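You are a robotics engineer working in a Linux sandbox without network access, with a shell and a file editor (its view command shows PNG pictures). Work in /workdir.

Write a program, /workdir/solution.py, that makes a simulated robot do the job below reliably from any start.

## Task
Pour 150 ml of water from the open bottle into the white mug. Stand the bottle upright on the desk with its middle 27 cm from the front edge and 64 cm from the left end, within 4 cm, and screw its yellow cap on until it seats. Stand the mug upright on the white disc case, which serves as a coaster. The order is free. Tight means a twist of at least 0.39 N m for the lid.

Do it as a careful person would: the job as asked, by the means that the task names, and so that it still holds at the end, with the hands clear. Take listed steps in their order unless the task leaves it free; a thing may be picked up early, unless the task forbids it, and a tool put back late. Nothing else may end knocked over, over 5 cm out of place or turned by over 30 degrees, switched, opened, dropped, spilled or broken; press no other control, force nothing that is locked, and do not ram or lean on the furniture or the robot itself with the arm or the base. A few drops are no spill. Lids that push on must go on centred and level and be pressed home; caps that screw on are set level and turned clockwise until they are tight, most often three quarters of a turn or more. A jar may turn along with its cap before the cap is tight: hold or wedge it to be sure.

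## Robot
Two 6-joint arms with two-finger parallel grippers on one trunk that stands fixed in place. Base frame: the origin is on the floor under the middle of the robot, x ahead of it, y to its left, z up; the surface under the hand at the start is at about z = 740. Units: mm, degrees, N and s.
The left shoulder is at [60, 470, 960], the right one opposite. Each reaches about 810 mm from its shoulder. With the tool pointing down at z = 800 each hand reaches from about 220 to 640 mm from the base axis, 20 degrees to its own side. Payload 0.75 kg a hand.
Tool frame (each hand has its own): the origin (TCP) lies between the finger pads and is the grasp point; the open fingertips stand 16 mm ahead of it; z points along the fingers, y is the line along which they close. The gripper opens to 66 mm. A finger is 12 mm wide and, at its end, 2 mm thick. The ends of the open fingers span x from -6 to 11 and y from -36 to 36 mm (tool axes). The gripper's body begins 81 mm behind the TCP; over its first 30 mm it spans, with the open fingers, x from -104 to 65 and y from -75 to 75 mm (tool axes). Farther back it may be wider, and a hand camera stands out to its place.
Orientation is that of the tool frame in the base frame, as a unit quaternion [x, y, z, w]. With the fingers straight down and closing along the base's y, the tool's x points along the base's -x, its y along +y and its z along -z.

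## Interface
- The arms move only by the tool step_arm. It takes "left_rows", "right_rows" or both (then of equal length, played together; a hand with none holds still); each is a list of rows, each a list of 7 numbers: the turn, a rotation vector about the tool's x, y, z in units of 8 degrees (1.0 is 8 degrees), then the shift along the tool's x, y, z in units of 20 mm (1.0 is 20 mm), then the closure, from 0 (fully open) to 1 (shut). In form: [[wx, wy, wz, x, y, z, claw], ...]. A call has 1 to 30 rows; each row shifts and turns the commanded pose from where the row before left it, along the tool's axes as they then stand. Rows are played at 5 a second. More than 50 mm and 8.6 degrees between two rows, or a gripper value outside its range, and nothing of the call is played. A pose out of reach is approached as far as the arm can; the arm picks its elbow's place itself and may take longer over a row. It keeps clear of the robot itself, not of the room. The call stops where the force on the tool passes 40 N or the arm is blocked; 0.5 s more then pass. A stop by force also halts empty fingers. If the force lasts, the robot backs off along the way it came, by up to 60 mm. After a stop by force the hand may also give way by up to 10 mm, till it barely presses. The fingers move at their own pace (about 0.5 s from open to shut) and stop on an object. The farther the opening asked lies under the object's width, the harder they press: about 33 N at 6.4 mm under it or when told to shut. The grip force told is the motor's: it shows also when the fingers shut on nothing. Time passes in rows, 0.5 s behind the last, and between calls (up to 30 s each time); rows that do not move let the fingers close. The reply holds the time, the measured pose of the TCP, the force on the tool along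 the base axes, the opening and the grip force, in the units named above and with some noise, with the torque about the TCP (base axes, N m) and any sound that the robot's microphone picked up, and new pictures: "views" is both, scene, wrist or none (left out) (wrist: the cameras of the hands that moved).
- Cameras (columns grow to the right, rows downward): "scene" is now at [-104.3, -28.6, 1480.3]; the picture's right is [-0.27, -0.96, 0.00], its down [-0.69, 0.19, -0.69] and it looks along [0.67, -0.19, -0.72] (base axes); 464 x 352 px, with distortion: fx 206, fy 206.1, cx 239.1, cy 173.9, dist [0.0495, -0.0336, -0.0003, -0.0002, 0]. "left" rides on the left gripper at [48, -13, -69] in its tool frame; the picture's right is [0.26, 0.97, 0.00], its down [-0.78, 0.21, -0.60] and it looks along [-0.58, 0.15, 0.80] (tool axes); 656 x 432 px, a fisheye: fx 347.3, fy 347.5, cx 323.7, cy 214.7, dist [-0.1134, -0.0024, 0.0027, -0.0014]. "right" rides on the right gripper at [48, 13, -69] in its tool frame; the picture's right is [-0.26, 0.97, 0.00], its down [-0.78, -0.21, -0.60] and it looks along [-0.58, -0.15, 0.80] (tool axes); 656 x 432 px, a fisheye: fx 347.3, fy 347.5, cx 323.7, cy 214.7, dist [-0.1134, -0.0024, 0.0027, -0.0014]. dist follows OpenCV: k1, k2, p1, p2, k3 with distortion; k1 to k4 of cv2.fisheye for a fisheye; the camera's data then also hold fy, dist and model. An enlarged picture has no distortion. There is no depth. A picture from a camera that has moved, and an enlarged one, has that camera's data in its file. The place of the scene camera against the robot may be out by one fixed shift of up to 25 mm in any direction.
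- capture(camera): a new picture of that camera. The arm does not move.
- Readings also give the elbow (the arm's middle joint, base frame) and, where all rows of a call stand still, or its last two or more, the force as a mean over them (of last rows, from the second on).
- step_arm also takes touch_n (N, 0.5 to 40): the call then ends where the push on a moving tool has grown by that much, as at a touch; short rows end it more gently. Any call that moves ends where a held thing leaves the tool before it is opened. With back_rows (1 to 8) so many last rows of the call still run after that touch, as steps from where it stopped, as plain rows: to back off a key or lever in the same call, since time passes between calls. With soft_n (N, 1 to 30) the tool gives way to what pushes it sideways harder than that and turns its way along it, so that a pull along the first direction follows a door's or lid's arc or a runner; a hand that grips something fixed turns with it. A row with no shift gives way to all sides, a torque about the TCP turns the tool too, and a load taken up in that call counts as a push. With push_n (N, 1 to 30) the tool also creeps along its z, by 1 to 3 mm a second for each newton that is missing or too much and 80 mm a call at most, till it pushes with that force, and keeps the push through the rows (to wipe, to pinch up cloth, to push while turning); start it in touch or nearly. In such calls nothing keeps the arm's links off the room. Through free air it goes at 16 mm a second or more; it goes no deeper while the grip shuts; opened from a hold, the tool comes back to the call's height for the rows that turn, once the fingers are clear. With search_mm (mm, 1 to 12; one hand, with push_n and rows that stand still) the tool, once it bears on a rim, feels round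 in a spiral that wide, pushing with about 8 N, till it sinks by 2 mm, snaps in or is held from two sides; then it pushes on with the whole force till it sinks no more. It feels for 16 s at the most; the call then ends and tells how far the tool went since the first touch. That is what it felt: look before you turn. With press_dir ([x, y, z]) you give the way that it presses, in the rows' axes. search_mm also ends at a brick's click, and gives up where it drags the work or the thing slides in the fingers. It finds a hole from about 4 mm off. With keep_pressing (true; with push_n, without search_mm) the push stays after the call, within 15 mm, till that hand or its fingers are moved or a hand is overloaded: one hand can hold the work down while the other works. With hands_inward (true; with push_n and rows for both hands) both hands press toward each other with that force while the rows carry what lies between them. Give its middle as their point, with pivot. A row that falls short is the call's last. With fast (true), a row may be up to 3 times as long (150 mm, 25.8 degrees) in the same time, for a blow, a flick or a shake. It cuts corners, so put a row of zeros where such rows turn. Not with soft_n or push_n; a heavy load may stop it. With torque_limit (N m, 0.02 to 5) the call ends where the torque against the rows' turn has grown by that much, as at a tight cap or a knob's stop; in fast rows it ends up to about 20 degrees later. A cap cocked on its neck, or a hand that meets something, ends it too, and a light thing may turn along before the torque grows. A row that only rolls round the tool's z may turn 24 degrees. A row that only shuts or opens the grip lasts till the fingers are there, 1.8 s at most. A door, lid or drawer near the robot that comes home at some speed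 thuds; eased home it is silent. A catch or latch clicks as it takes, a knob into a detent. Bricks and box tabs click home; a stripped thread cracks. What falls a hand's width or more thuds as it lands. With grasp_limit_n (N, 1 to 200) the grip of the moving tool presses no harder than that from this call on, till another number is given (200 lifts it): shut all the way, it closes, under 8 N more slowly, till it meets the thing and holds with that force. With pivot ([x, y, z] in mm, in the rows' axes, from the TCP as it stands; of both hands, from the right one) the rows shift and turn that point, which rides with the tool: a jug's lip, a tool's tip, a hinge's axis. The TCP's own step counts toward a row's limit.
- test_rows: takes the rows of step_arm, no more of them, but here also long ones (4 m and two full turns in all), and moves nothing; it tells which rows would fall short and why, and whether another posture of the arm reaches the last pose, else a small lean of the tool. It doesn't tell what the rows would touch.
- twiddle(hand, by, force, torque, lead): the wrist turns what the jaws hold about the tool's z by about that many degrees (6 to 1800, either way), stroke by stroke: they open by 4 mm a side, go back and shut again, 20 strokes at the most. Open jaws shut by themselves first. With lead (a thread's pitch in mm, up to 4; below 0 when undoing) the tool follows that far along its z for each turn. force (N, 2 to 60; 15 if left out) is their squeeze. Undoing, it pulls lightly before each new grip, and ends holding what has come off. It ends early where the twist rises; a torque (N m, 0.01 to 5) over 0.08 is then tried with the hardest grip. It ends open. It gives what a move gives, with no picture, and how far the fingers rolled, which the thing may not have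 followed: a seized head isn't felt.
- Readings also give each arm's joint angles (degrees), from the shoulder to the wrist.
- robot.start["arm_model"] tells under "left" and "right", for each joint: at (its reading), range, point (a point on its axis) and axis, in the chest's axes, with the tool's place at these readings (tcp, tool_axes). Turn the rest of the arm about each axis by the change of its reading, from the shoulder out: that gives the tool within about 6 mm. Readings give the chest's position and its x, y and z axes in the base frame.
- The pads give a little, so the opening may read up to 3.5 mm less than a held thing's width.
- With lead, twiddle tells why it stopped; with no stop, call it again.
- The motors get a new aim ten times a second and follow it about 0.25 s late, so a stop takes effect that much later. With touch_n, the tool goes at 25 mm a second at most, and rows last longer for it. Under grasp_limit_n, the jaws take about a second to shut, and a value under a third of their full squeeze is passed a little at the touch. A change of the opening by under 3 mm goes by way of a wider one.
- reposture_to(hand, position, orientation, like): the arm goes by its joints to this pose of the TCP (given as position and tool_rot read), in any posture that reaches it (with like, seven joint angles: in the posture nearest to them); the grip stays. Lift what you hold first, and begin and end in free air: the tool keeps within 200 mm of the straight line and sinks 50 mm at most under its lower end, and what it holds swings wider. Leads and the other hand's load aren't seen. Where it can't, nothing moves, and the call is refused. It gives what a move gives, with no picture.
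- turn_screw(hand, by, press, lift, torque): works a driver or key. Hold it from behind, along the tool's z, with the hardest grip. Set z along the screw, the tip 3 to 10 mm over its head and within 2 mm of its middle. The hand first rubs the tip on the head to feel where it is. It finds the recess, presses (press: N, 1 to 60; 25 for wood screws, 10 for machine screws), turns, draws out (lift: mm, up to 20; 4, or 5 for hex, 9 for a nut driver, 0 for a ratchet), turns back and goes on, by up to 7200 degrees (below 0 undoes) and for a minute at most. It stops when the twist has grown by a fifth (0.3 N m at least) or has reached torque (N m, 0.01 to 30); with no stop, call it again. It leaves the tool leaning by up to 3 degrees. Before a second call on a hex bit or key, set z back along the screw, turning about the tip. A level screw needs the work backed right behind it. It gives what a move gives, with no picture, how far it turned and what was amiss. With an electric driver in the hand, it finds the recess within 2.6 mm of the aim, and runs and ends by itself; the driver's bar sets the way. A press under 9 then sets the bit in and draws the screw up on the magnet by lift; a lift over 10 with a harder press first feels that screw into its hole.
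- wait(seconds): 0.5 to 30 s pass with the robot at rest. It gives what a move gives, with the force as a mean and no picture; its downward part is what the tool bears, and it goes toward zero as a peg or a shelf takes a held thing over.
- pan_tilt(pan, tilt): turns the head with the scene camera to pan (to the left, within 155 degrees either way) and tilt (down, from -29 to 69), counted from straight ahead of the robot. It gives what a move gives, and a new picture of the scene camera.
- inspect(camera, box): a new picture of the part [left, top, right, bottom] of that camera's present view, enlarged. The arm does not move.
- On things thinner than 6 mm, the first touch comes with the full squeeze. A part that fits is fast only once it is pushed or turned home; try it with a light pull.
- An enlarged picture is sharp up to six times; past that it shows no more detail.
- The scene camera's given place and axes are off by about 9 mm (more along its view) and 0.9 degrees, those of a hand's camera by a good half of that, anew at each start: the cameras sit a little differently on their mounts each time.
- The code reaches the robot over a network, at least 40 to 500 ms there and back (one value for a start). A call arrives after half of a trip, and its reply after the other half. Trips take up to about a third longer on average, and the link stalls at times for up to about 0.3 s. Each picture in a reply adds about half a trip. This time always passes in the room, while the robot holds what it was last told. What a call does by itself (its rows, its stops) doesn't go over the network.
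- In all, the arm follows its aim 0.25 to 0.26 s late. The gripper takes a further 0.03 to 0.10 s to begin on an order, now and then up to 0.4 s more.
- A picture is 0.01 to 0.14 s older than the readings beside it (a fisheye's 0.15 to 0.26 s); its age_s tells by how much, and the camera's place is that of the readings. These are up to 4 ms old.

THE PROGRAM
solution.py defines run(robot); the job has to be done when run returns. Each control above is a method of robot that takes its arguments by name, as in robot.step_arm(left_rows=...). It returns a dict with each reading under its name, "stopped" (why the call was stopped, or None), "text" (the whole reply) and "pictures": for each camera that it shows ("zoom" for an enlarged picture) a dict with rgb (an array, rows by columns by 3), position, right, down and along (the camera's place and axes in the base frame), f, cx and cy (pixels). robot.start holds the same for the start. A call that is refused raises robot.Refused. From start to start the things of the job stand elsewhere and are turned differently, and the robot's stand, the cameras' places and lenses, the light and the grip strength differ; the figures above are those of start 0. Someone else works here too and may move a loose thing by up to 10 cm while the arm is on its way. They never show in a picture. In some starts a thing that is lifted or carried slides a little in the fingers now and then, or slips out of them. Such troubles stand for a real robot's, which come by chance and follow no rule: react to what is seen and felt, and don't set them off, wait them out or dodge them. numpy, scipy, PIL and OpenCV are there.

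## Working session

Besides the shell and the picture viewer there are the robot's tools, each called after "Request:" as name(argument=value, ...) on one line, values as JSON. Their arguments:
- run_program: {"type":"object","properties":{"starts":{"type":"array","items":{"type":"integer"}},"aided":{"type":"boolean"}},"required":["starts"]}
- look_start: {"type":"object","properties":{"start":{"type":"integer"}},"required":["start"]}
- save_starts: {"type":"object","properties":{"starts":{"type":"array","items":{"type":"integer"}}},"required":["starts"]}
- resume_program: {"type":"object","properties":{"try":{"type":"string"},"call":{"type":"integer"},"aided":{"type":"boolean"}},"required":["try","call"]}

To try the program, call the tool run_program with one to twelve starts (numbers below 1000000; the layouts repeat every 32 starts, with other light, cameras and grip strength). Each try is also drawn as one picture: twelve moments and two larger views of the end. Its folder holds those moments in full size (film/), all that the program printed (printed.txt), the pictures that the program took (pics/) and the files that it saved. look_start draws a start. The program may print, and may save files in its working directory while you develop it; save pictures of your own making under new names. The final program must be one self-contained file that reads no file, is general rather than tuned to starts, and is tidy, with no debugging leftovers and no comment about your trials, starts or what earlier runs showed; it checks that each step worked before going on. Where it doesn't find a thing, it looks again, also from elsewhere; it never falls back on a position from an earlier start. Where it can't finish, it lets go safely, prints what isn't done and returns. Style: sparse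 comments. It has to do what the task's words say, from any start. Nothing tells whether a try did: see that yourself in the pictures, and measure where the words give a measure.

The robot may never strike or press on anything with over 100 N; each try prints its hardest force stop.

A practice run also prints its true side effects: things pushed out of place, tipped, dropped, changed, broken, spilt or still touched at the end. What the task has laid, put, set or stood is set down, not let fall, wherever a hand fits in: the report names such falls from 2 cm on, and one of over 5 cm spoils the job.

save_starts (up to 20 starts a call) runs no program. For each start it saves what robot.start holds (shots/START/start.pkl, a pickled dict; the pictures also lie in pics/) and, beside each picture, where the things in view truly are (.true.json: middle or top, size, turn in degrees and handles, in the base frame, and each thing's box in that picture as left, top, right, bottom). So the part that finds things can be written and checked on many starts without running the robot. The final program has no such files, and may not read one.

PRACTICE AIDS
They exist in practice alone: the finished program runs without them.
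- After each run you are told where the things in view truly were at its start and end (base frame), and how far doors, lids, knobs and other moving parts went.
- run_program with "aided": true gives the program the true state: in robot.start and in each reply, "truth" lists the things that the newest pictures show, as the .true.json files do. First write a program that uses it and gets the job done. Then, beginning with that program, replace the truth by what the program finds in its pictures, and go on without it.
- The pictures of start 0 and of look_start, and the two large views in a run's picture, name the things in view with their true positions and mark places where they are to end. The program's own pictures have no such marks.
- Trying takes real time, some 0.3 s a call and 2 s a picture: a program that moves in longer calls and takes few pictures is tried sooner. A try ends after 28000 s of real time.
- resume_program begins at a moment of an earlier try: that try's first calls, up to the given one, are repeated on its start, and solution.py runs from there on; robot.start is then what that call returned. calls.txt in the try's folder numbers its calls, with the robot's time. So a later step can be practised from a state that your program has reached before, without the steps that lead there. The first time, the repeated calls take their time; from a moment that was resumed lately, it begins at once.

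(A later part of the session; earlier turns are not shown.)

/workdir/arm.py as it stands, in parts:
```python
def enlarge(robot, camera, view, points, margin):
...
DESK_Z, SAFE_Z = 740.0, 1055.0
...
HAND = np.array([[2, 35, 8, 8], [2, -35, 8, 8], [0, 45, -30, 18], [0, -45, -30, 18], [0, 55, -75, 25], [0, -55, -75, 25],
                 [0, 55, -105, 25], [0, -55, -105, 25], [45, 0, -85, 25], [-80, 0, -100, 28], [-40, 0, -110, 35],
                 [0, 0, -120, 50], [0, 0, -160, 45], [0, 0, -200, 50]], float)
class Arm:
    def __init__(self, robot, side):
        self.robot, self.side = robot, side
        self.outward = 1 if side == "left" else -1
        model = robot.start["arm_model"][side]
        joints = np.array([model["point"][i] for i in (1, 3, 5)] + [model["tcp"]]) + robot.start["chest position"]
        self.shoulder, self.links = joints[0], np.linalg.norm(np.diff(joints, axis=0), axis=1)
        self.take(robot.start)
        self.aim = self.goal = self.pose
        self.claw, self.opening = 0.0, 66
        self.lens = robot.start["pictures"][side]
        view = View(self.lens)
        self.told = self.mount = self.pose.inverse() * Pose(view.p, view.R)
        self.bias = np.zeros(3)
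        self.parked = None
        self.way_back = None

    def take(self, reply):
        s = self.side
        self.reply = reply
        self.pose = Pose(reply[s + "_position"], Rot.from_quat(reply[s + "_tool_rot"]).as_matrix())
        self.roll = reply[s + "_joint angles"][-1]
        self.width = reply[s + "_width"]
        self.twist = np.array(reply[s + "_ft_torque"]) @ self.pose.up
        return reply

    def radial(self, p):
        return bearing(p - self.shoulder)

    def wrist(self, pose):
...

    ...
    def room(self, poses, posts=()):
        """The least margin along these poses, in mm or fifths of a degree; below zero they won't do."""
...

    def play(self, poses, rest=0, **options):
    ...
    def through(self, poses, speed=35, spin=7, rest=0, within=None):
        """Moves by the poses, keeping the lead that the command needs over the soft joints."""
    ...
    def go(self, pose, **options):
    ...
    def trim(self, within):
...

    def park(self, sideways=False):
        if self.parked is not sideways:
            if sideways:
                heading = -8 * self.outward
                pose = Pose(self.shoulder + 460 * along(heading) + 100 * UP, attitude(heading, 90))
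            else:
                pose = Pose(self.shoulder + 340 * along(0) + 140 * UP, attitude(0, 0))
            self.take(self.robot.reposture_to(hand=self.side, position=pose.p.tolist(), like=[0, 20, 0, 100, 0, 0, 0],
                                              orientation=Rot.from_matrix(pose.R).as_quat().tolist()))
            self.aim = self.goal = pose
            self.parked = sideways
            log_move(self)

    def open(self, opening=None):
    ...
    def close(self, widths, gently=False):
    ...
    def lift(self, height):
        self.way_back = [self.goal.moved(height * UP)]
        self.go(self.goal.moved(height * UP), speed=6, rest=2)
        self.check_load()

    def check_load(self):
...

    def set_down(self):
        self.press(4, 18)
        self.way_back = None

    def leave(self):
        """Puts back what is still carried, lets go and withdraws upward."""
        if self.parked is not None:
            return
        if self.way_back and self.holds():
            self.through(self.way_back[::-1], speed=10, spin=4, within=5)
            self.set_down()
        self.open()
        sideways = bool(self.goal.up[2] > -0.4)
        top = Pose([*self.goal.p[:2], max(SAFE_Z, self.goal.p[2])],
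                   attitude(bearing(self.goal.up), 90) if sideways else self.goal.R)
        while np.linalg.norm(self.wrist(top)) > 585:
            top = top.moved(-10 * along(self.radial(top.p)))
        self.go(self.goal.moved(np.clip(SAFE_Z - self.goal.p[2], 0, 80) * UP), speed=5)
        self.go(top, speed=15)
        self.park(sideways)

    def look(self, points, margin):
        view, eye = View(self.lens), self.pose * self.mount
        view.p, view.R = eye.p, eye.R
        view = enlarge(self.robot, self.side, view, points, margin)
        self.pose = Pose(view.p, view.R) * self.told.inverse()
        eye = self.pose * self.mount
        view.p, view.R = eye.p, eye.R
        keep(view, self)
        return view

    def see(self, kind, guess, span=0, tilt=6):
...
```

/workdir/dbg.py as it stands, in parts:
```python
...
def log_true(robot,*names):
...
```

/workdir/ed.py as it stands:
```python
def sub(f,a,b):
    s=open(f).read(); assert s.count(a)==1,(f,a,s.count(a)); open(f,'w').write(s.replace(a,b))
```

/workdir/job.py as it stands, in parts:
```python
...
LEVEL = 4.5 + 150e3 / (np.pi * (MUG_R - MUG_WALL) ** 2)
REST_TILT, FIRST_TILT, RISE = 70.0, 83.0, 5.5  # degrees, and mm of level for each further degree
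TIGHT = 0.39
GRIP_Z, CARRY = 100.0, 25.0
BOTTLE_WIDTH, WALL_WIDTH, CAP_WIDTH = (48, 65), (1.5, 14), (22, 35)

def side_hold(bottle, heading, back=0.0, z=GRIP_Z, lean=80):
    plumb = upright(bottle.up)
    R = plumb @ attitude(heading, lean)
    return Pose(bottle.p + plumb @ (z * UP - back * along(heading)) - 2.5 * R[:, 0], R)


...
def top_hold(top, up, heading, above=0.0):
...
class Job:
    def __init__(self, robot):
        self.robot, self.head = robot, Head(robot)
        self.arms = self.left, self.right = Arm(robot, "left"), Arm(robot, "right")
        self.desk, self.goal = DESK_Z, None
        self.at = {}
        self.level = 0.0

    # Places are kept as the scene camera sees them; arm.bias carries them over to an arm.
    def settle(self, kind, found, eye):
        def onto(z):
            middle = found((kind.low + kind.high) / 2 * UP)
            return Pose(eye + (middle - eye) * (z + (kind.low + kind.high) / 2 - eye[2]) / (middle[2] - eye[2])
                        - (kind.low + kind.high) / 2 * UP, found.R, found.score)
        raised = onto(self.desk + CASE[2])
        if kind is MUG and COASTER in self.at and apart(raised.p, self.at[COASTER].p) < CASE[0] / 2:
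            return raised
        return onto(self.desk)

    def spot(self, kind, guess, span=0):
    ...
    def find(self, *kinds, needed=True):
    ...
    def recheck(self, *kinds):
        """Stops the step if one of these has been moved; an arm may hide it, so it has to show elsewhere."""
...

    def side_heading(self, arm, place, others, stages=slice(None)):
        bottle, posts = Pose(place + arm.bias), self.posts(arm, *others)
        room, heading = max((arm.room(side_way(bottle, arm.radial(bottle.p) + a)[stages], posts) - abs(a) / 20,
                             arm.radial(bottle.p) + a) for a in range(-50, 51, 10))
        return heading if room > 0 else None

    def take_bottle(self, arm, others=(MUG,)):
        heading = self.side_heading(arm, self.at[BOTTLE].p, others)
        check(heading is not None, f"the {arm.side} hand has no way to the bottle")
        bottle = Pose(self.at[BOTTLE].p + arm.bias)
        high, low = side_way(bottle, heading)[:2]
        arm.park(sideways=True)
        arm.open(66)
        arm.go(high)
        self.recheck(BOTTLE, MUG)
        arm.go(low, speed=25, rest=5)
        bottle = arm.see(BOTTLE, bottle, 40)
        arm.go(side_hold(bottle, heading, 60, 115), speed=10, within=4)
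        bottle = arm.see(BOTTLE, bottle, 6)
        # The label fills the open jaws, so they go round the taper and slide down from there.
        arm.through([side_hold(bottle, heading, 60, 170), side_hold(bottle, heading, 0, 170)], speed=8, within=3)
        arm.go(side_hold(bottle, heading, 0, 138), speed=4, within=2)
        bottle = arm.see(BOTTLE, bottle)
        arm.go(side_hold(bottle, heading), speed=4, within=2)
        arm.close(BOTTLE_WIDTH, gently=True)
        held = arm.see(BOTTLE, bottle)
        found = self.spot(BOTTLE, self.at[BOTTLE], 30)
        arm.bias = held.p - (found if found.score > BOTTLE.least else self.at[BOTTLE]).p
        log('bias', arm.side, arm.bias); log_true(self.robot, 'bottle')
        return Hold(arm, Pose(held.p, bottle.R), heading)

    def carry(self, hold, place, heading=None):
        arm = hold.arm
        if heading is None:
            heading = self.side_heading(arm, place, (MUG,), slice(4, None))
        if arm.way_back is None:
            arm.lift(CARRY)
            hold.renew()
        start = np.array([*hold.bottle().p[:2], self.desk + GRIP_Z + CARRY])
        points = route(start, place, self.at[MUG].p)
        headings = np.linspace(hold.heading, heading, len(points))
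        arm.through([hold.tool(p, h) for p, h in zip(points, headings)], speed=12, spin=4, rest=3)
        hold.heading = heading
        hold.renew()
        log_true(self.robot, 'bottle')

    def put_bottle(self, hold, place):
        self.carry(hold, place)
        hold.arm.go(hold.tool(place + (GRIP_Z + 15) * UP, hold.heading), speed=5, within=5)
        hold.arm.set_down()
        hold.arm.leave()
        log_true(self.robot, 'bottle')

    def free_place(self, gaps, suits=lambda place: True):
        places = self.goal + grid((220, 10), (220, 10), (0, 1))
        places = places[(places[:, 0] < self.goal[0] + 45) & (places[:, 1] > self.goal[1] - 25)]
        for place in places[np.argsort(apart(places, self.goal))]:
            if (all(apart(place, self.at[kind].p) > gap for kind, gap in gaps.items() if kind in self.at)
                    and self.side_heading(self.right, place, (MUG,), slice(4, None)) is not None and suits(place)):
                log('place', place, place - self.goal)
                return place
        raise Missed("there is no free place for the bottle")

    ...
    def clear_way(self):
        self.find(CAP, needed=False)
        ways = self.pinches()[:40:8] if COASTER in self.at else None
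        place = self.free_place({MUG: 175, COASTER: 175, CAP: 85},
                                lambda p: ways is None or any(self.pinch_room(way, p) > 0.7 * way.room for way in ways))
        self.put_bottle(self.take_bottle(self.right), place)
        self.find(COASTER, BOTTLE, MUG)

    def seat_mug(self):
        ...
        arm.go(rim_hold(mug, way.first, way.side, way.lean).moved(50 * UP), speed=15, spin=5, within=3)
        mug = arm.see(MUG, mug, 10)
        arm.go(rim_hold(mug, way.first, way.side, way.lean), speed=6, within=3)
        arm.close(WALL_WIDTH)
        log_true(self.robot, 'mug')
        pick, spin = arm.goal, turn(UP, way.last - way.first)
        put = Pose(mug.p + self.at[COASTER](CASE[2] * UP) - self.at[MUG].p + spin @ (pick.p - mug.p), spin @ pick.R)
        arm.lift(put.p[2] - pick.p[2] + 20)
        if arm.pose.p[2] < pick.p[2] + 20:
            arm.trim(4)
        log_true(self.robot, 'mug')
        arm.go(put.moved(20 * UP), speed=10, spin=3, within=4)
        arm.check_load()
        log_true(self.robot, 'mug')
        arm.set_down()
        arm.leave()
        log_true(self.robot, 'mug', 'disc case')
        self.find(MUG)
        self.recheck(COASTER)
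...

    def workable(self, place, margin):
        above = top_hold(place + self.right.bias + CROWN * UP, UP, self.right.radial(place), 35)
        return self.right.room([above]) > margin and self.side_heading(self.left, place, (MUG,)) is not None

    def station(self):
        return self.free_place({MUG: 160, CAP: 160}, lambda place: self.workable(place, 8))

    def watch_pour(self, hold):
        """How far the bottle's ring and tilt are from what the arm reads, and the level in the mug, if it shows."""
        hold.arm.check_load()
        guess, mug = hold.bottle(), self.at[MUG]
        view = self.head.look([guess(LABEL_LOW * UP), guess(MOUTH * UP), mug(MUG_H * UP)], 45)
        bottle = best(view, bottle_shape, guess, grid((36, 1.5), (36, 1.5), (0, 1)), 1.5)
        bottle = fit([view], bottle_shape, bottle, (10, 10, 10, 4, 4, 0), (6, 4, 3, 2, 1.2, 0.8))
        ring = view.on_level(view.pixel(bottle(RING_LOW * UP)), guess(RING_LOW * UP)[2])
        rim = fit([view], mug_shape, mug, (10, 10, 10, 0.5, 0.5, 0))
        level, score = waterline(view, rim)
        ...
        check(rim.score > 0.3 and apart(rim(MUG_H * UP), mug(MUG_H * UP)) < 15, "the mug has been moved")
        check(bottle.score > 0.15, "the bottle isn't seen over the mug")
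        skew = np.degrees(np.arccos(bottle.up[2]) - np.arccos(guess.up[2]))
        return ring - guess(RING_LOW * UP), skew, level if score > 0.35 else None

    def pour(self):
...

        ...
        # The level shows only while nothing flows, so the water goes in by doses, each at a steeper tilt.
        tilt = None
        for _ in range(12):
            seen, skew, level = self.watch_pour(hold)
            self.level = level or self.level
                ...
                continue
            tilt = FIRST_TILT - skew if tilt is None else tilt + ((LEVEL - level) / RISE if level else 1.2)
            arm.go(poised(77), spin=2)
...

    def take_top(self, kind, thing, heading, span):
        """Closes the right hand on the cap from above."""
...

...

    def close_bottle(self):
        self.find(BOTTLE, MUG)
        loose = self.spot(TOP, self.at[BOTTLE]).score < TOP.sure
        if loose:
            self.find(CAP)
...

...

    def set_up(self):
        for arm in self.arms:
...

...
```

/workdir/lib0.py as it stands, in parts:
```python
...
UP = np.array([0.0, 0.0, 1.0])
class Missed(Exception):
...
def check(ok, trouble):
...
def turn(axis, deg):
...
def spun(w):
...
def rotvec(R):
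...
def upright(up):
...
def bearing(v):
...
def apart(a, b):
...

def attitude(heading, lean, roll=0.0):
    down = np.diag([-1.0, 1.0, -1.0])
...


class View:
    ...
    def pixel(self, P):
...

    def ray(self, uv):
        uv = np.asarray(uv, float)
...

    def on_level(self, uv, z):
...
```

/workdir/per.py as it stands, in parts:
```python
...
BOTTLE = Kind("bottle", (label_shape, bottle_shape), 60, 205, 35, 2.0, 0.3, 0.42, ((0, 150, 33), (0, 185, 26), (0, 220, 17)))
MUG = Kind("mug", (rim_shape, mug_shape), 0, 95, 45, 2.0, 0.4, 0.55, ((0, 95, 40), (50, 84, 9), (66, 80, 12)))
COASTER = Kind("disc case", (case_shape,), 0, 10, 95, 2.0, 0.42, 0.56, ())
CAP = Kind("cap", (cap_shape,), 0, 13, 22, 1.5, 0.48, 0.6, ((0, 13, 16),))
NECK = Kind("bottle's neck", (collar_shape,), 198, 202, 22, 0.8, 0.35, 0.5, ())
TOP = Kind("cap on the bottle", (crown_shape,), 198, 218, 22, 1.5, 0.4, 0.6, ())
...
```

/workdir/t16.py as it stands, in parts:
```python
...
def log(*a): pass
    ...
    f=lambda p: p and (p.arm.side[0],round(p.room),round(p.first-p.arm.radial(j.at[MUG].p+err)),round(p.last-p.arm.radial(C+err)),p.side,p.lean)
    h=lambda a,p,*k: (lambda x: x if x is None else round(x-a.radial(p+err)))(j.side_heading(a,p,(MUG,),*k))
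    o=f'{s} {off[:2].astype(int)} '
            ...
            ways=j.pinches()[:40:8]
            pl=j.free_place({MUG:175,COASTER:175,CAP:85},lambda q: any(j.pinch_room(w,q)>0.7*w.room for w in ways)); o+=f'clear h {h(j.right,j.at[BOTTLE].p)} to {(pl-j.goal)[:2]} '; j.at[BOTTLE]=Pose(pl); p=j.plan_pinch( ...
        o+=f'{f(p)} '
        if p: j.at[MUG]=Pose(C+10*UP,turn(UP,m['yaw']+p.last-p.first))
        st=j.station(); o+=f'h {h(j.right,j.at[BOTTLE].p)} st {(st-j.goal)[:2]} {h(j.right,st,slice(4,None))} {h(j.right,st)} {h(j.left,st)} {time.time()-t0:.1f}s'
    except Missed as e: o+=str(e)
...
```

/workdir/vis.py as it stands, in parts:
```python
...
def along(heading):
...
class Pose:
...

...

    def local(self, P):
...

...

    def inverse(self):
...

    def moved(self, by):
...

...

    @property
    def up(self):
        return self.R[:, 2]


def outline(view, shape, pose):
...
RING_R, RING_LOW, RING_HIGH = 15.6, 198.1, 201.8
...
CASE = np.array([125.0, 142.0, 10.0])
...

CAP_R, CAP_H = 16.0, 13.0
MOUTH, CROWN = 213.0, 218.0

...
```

View /workdir/pics/m.png

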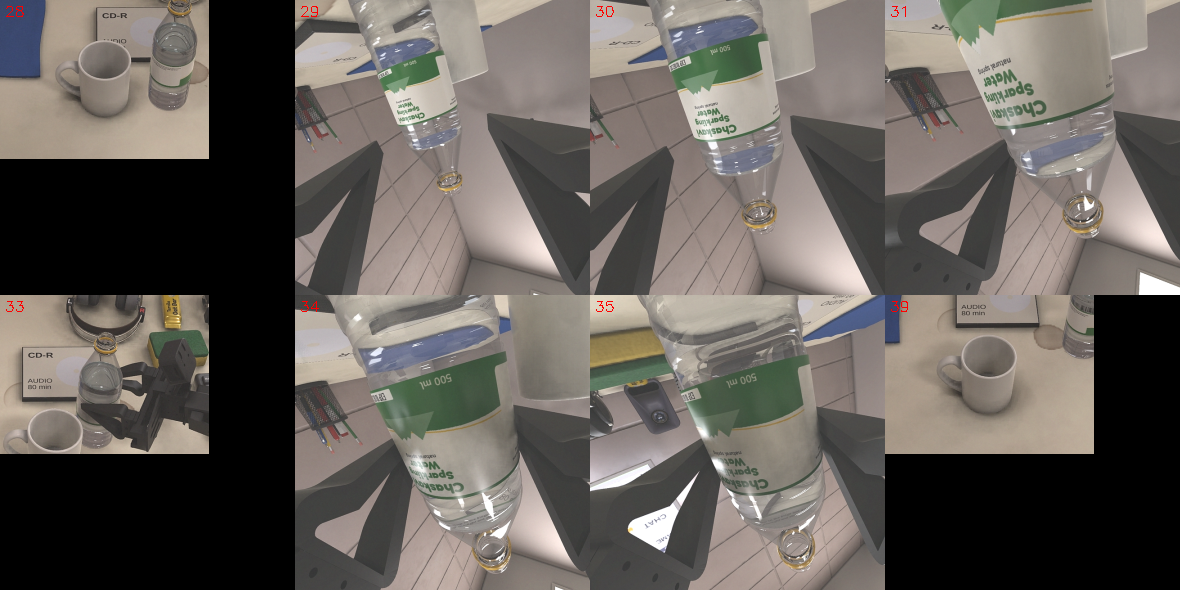

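```bash
cd /workdir
cat > p3.py <<'E'
from ed import sub
sub('vis.py','CAP_R, CAP_H = 16.0, 13.0\nMOUTH, CROWN = 213.0, 218.0','CAP_R, CAP_H = 15.6, 13.0\nMOUTH, CROWN = 213.0, 217.5')
sub('lib0.py','''def attitude(''','''def on_level(eye, through, z):
    return eye + (through - eye) * (z - eye[2]) / (through[2] - eye[2])


def attitude(''')
s=open('lib0.py').read(); s=s[:s.index('    def ray(self, uv):')].rstrip()+'\n\n\n'; open('lib0.py','w').write(s)
sub('arm.py','''        self.twist = np.array(reply[s + "_ft_torque"]) @ self.pose.up
''','''        self.twist = -np.array(reply[s + "_ft_torque"]) @ self.pose.up
        self.push = reply[s + "_ft_force"][2]
''')
sub('arm.py','''    def park(self, sideways=False):''','''    def roll_by(self, angle, pivot=(0, 0, 0), **options):
        centre, back = self.goal * Pose(pivot), Pose(pivot).inverse()
        self.through([centre * Pose([0, 0, 0], turn(UP, angle * t / 3)) * back for t in (1, 2, 3)], **options)

    def park(self, sideways=False):''')
sub('arm.py','''        self.go(self.goal.moved(height * UP), speed=6, rest=2)
''','''        self.go(self.goal.moved(height * UP), speed=6, within=4)
''')
sub('arm.py','''            self.through(self.way_back[::-1], speed=10, spin=4, within=5)
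''','''            for pose in self.way_back[::-1]:
                self.go(pose, speed=10, spin=4, within=6)
''')
sub('arm.py','''        top = Pose([*self.goal.p[:2], max(SAFE_Z, self.goal.p[2])],
                   attitude(bearing(self.goal.up), 90) if sideways else self.goal.R)
        while np.linalg.norm(self.wrist(top)) > 585:
            top = top.moved(-10 * along(self.radial(top.p)))
        self.go(self.goal.moved(np.clip(SAFE_Z - self.goal.p[2], 0, 80) * UP), speed=5)
        self.go(top, speed=15)
        self.park(sideways)
''','''        height = max(SAFE_Z - self.goal.p[2], 0)
        way = [self.goal.moved(min(h, height) * UP) for h in (40, 80, height)]
        if sideways:
            way[-1].R = attitude(bearing(self.goal.up), 90)
        for pose in way:
            while np.linalg.norm(self.wrist(pose)) > 590:
                pose.p -= 2 * along(self.radial(pose.p))
        self.through(way[:2], speed=5)
        self.go(way[2], speed=15)
        self.park(sideways)
''')
sub('arm.py','''        view, eye = View(self.lens), self.pose * self.mount
        view.p, view.R = eye.p, eye.R
        view = enlarge(self.robot, self.side, view, points, margin)
        self.pose = Pose(view.p, view.R) * self.told.inverse()
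        eye = self.pose * self.mount
        view.p, view.R = eye.p, eye.R
''','''        view = View(self.lens)
        view.p, view.R = self.eye.p, self.eye.R
        view = enlarge(self.robot, self.side, view, points, margin)
        self.pose = Pose(view.p, view.R) * self.told.inverse()
        view.p, view.R = self.eye.p, self.eye.R
''')
sub('arm.py','''    def radial(self, p):''','''    @property
    def eye(self):
        return self.pose * self.mount

    def radial(self, p):''')
sub('job.py','''        def onto(z):
            middle = found((kind.low + kind.high) / 2 * UP)
            return Pose(eye + (middle - eye) * (z + (kind.low + kind.high) / 2 - eye[2]) / (middle[2] - eye[2])
                        - (kind.low + kind.high) / 2 * UP, found.R, found.score)
        raised = onto(self.desk + CASE[2])
        if kind is MUG and COASTER in self.at and apart(raised.p, self.at[COASTER].p) < CASE[0] / 2:
            return raised
        return onto(self.desk)
''','''        raised = stood(kind, found, eye, self.desk + CASE[2])
        if kind is MUG and COASTER in self.at and apart(raised.p, self.at[COASTER].p) < CASE[0] / 2:
            return raised
        return stood(kind, found, eye, self.desk)
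''')
sub('job.py','''def side_hold(''','''def stood(kind, found, eye, z):
    """Slides what was found along the line of sight until it stands at the height z."""
    half = (kind.low + kind.high) / 2 * found.up
    return Pose(on_level(eye, found.p + half, z + half[2]) - half, found.R, found.score)


def side_hold(''')
sub('job.py','view.on_level(view.pixel(bottle(RING_LOW * UP)), guess(RING_LOW * UP)[2])','on_level(view.p, bottle(RING_LOW * UP), guess(RING_LOW * UP)[2])')
sub('job.py','''    def side_heading(self, arm, place, others, stages=slice(None)):
        bottle, posts = Pose(place + arm.bias), self.posts(arm, *others)
''','''    def side_heading(self, arm, place, stages=slice(None), margin=0):
        bottle, posts = Pose(place + arm.bias), self.posts(arm, MUG)
''')
sub('job.py','return heading if room > 0 else None','return heading if room > margin else None')
sub('job.py','''    def take_bottle(self, arm, others=(MUG,)):
        heading = self.side_heading(arm, self.at[BOTTLE].p, others)
''','''    def take_bottle(self, arm):
        heading = self.side_heading(arm, self.at[BOTTLE].p)
''')
sub('job.py','''    def carry(self, hold, place, heading=None):
        arm = hold.arm
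        if heading is None:
            heading = self.side_heading(arm, place, (MUG,), slice(4, None))
''','''    def carry(self, hold, place, heading):
        arm = hold.arm
''')
sub('job.py','''        self.carry(hold, place)
''','''        heading = self.side_heading(hold.arm, place, slice(4, 5))
        check(heading is not None, f"the {hold.arm.side} hand can't put the bottle down there")
        self.carry(hold, place, heading)
''')
sub('job.py','''    def free_place(self, gaps, suits=lambda place: True):''','''    def free_place(self, near, gaps, suits):''')
sub('job.py','np.argsort(apart(places, self.goal))','np.argsort(apart(places, near))')
sub('job.py','self.side_heading(self.right, place, (MUG,), slice(4, None)) is not None and suits(place)','self.side_heading(self.right, place, margin=8) is not None and suits(place)')
sub('job.py','self.free_place({MUG: 175,','self.free_place(self.goal, {MUG: 175,')
sub('job.py','''        if arm.pose.p[2] < pick.p[2] + 20:
            arm.trim(4)
''','')
s=open('job.py').read()
a=s.index('    def workable(self'); b=s.index('    def watch_pour(self')
s=s[:a]+'''    def workable(self, place, margin):
        """Whether the left hand can hold the bottle there while the right one works on its top."""
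        above = top_hold(place + self.right.bias + CROWN * UP, UP, self.right.radial(place), 45)
        return self.right.room([above]) > margin and self.side_heading(self.left, place, margin=margin) is not None

    def station(self):
        return self.free_place(self.right.shoulder, {MUG: 160, CAP: 160}, lambda place: self.workable(place, 10))

'''+s[b:]
a=s.index('    def take_top(self'); b=s.index('    def set_up(self')
s=s[:a]+'''    def take_top(self, kind, thing, heights, span):
        """Closes the right hand on the cap from above."""
        arm, heading = self.right, bearing(-self.right.goal.R[:, 0])
        for above in heights:
            arm.go(top_hold(thing(kind.high * UP), thing.up, heading, above), speed=above / 5, within=1 + above / 20)
            thing, span = arm.see(kind, thing, span, 3), 5
        arm.go(top_hold(thing(kind.high * UP), thing.up, heading, 1), speed=3, within=1.5)
        arm.close(CAP_WIDTH)
        return thing

    def hover(self, kind, roll):
        arm, place = self.right, self.at[kind].p + self.right.bias
        arm.park()
        arm.open(48)
        arm.go(Pose([*place[:2], SAFE_Z - 30], attitude(arm.radial(place), 0)))
        self.recheck(kind)
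        arm.roll_by(roll, spin=8)
        return Pose(place)

    def take_cap(self):
        """Lifts the cap; gives its rim in the tool's frame, and the desk's height and normal as this arm has them."""
        arm = self.right
        cap = self.at[CAP](CAP_H * UP) + arm.bias
        other = self.left.pose(HAND[:, :3]) - self.left.bias + arm.bias
        posts = self.posts(arm, BOTTLE, MUG) + list(np.c_[other + np.outer(HAND[:, 3], UP), HAND[:, 3]])
        rooms = {roll: arm.room([top_hold(cap, UP, arm.radial(cap) - roll)], posts) for roll in range(-150, 121, 30)}
        roll = max(rooms, key=lambda roll: min(rooms[roll], 10) - roll / 100)
        log('cap rooms', roll, np.round(list(rooms.values())))
        check(rooms[roll] > -6, "the right hand has no way to the cap")
        cap = self.take_top(CAP, self.hover(CAP, roll), (75, 35, 15), 40)
        log_true(self.robot, 'lid')
        cap = arm.see(CAP, cap, 4, 3)
        rim = arm.pose.local(cap.p)
        arm.lift(CARRY)
        return rim, cap.p[2], cap.up, roll

    def set_cap(self):
        arm = self.right
        rim, floor, up, roll = self.take_cap()
        neck = Pose([*(self.at[BOTTLE].p + arm.bias)[:2], floor], upright(up))
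        R = upright(up) @ attitude(arm.radial(neck.p) - roll, 0)

        def over(gap):
            return Pose(neck((MOUTH + gap) * UP) - R @ rim, R)

        arm.go(Pose([*arm.goal.p[:2], over(45).p[2]], arm.goal.R), speed=18, within=8)
        arm.go(over(40), speed=18, within=5)
        arm.check_load()
        held = arm.see(CAP, arm.pose * Pose(rim, turn([1, 0, 0], 180)), 4)
        log('rim', rim, arm.pose.local(held.p))
        rim = arm.pose.local(held.p)
        for gap, span in ((30, 30), (14, 5), (5, 4)):
            neck = stood(NECK, arm.see(NECK, neck, span, 1), arm.eye.p, floor)
            arm.go(over(gap), speed=3, within=1 + gap / 15)
            log_true(self.robot, 'lid', 'bottle')
        arm.check_load()
        neck = stood(NECK, arm.see(NECK, neck, 4, 1), arm.eye.p, floor)
        seat = over(-SEAT)
        arm.sink(seat)
        log('sunk', arm.pose.p - seat.p); log_true(self.robot, 'lid', 'bottle')
        check(arm.pose.p[2] < seat.p[2] + 3, "the cap doesn't go onto the neck")
        return neck, rim

    def screw(self, neck, pivot):
        arm, turned = self.right, 0
        for _ in range(4):
            twists = []
            while arm.roll < 150:
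                rise = twists[-1] - min(twists[0], 0.15) if twists else 0
                step = 4 if rise > 0.15 else 10 if turned > 190 or self.capped else 25
                arm.roll_by(step, pivot, spin=5)
                arm.check_load()
                turned += step
                twists.append(arm.twist)
                log('twist', turned, float(twists[-1])); log_true(self.robot, 'lid', 'bottle')
                rise = np.array(twists) - min(twists[0], 0.15)
                check(self.capped or turned > 130 or rise[-1] < 0.3, "the cap jams")
                if rise[-1] > 1.35 * TIGHT or len(rise) > 4 and rise[-4:].min() > 1.08 * TIGHT:
                    self.capped, arm.way_back = True, None
                    return
            self.capped = True
            arm.open()
            arm.go(Pose(arm.pose.p + 25 * UP, arm.goal.R), speed=5, within=3)
            arm.roll_by(-150 - arm.roll, spin=8)
            neck, pivot = self.take_top(TOP, neck, (25, 15), 8), (0, 0, 0)
        raise Missed("the cap doesn't get tight")

    def close_bottle(self):
        self.find(BOTTLE, MUG)
        place = self.at[BOTTLE].p
        if self.capped and self.spot(TOP, self.at[BOTTLE]).score < TOP.sure:
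            self.capped = False
        if not self.capped:
            self.find(CAP)
        if not self.workable(place, 0) or not self.capped and apart(place, self.at[CAP].p) < 140:
            station = self.station()
            self.put_bottle(self.take_bottle(self.right), station)
            self.find(BOTTLE)
        hold = self.take_bottle(self.left)
        if self.capped:
            self.screw(self.take_top(TOP, self.hover(BOTTLE, -150), (45, 25, 15), 25), (0, 0, 0))
        else:
            self.screw(*self.set_cap())
        self.right.leave()
        self.tight = True
        log_true(self.robot, 'lid', 'bottle')
        self.put_bottle(hold, self.goal)
        self.find(BOTTLE); self.spot(TOP, self.at[BOTTLE])

    def stand_bottle(self):
        self.find(BOTTLE, MUG)
        if apart(self.at[BOTTLE].p, self.goal) > 18:
            arm = self.left if self.side_heading(self.right, self.at[BOTTLE].p) is None else self.right
            self.put_bottle(self.take_bottle(arm), self.goal)
            self.find(BOTTLE)
            check(apart(self.at[BOTTLE].p, self.goal) < 18, "the bottle stands off its place")

'''+s[b:]
s=s.replace('''    def close_bottle(self):
''','''    def close_bottle(self):
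        if self.tight:
            return
''')
s=s.replace('''        self.level = 0.0
''','''        self.level, self.capped, self.tight = 0.0, False, False
''')
s=s.replace('TIGHT = 0.39\n','TIGHT, SEAT = 0.39, 7.0\n')
s=s.replace('= 70.0, 83.0, 5.5 ','= 70.0, 83.3, 6.0 ')
s=s.replace('skew = np.degrees(np.arccos(bottle.up[2]) - np.arccos(guess.up[2]))','skew = np.degrees(np.arccos(bottle.up[2])) - REST_TILT')
s=s.replace('((LEVEL - level) / RISE if level else 1.2)','((LEVEL - 1.3 - level) / RISE if level else 1.2)')
s=s.replace('''        tilt = None
        for _ in range(12):
''','''        tilt, way_back = None, arm.way_back
        for _ in range(12):
            arm.way_back = list(way_back)
''')
open('job.py','w').write(s)
sub('arm.py','''    def set_down(self):''','''    def sink(self, seat):
        """Lowers the tool in small steps that steer it sideways, until it bears lightly or is down at the seat."""
        self.goal, deepest = seat, self.aim.p[2] - (self.pose.p[2] - seat.p[2]) - 22
        for _ in range(20):
            d, w = seat.p - self.pose.p, rotvec(seat.R @ self.pose.R.T)
            if d[2] > -1.2 or self.aim.p[2] < deepest or self.push > 20:
                break
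            down = 2.5 * (apart(d, 0) < 1.2 or d[2] > -SEAT - 1)
            self.play([Pose(self.aim.p + np.clip(0.6 * d, -1.5, 1.5) * [1, 1, 0] - down * UP, spun(0.4 * w) @ self.aim.R)], 2)
        self.play([self.aim.moved(-3 * UP)], 2)

    def set_down(self):''')
sub('t16.py','(j.side_heading(a,p,(MUG,),*k))','(j.side_heading(a,p,*k))')
sub('t16.py','j.free_place({MUG','j.free_place(j.goal,{MUG')
sub('t16.py','{h(j.right,st,slice(4,None))} {h(j.right,st)} {h(j.left,st)}','{h(j.right,st)} {h(j.left,st)} G {h(j.left,j.goal,slice(4,5))} {h(j.left,j.goal)} d {apart(st,j.right.shoulder):.0f}')
E
python3 p3.py && sh mk.sh job.py && python3 t16.py | sed -n '1,7p;10p;28p' | cut -c1-130;  python3 t16.py 25 25 | sed -n '1,7p;10p;28p' | cut -c1-130; python3 t16.py -25 -25 | sed -n '1,7p;10p;28p' | cut -c1-130
```

```text
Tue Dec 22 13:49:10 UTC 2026
0 [0 0] ('l', 15, 0, -15, -1, 30) h 40 st [-150.   70.] 50 -50 G 0 0 d 457 1.3s
1 [ 50 -50] clear h 20 to [-90.  10.] ('r', 16, 30, 0, -1, 37) h 50 st [-200.   30.] 50 -50 G 0 10 d 376 2.3s
2 [0 0] ('l', 14, 0, -15, -1, 30) h 30 st [-150.   70.] 50 -50 G 0 0 d 457 1.4s
3 [ 50 -50] ('r', 13, -30, 0, 1, 37) h 10 st [-200.   30.] 50 -50 G 0 10 d 376 0.8s
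4 [0 0] clear h 30 to [0. 0.] ('l', 19, -20, -15, -1, 30) h 40 st [-150.   70.] 50 -50 G 0 0 d 457 2.7s
5 [ 0 50] clear h 10 to [0. 0.] ('l', 19, 0, -15, -1, 22) h 30 st [-150.   70.] 50 -50 G 0 -10 d 503 2.5s
6 [ 0 50] clear h 10 to [0. 0.] ('l', 17, 0, 0, 1, 22) h 30 st [-150.   70.] 50 -50 G 0 -10 d 503 2.5s
9 [  0 -50] clear h 30 to [0. 0.] ('r', 17, -20, 0, 1, 22) h 40 st [-150.   70.] 50 -50 G 0 0 d 411 2.7s
27 [ 50 -50] clear h 20 to [0. 0.] ('r', 11, -10, -15, -1, 30) h 40 st [-200.   30.] 50 -50 G 0 10 d 376 1.8s
0 [0 0] ('l', 14, 0, -15, -1, 30) h 30 st [-180.   50.] 50 -50 G 0 0 d 427 1.1s
1 [ 50 -50] clear h 10 to [-110.   50.] ('r', 13, 20, -15, -1, 44) h 40 st [-220.    0.] 50 -50 G 0 -10 d 340 2.2s
2 [0 0] ('l', 16, -10, -15, -1, 30) h 20 st [-180.   50.] 50 -50 G 0 0 d 427 1.1s
3 [ 50 -50] ('r', 7, -10, 0, 1, 44) h 0 st [-220.    0.] 50 -50 G 0 10 d 340 0.6s
4 [0 0] clear h 10 to [0. 0.] ('l', 18, -20, 0, 1, 37) h 30 st [-180.   50.] 50 -50 G 0 0 d 427 2.3s
5 [ 0 50] clear h 0 to [0. 0.] ('l', 20, 0, -15, -1, 22) h 20 st [-180.   50.] 50 -50 G 0 0 d 474 2.2s
6 [ 0 50] clear h 0 to [0. 0.] ('l', 18, 0, 15, 1, 22) h 20 st [-180.   50.] 50 -50 G 0 0 d 474 2.2s
9 [  0 -50] clear h 20 to [0. 0.] ('r', 14, -20, 15, 1, 30) h 40 st [-180.   50.] 50 -50 G 0 0 d 381 2.3s
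27 [ 50 -50] clear h 0 to [10.  0.] None h 30 st [-220.    0.] 50 -40 G 10 10 d 340 1.6s
0 [0 0] ('r', 17, -30, 0, 1, 22) h 40 st [-130.   80.] 50 -50 G 0 -10 d 474 1.6s
1 [ 50 -50] clear h 30 to [0. 0.] ('r', 19, 0, 15, 1, 22) h 40 st [-170.   60.] 50 -50 G 0 None d 417 2.2s
2 [0 0] ('r', 20, 60, 0, 1, 22) h 30 st [-130.   80.] 50 -50 G 0 -10 d 474 1.5s
3 [ 50 -50] ('r', 17, -30, 15, 1, 22) h 20 st [-170.   60.] 50 -50 G 0 None d 417 1.1s
4 [0 0] clear h 30 to [0. 0.] ('r', 18, -30, 0, -1, 22) h 40 st [-130.   80.] 50 -50 G 0 -10 d 474 2.9s
5 [ 0 50] clear h 20 to [0. 0.] ('l', 19, 0, 0, -1, 22) h 40 st [-130.   80.] 50 -50 G 0 -10 d 520 2.7s
6 [ 0 50] clear h 20 to [  0. -10.] ('l', 16, 0, 0, 1, 22) h 40 st [-130.   80.] 50 -50 G 0 -10 d 520 2.8s
9 [  0 -50] clear h 40 to [0. 0.] ('r', 19, -20, 0, 1, 15) h 50 st [-120.   80.] 50 -50 G 0 -10 d 434 2.5s
27 [ 50 -50] clear h 30 to [0. 0.] ('r', 17, 0, -15, -1, 22) h 40 st [-170.   60.] 50 -50 G 0 None d 417 2.0s
```

```bash
cd /workdir && ls && wc -l lib0.py vis.py per.py dbg.py arm.py job.py
```

```text
__pycache__
arm.py
dbg.py
dev.py
e.py
ed.py
job.py
lg.py
lib0.py
mk.sh
mont.py
old
p1.py
p2.py
p3.py
per.py
pics
runs
shots
solution.py
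start0
summ.py
t13.py
t14.py
t15.py
t16.py
t17.py
t18.py
t19.py
t20.py
t7.py
vis.py
x1.py
  102 lib0.py
  238 vis.py
   98 per.py
   48 dbg.py
  245 arm.py
  565 job.py
 1296 total
```

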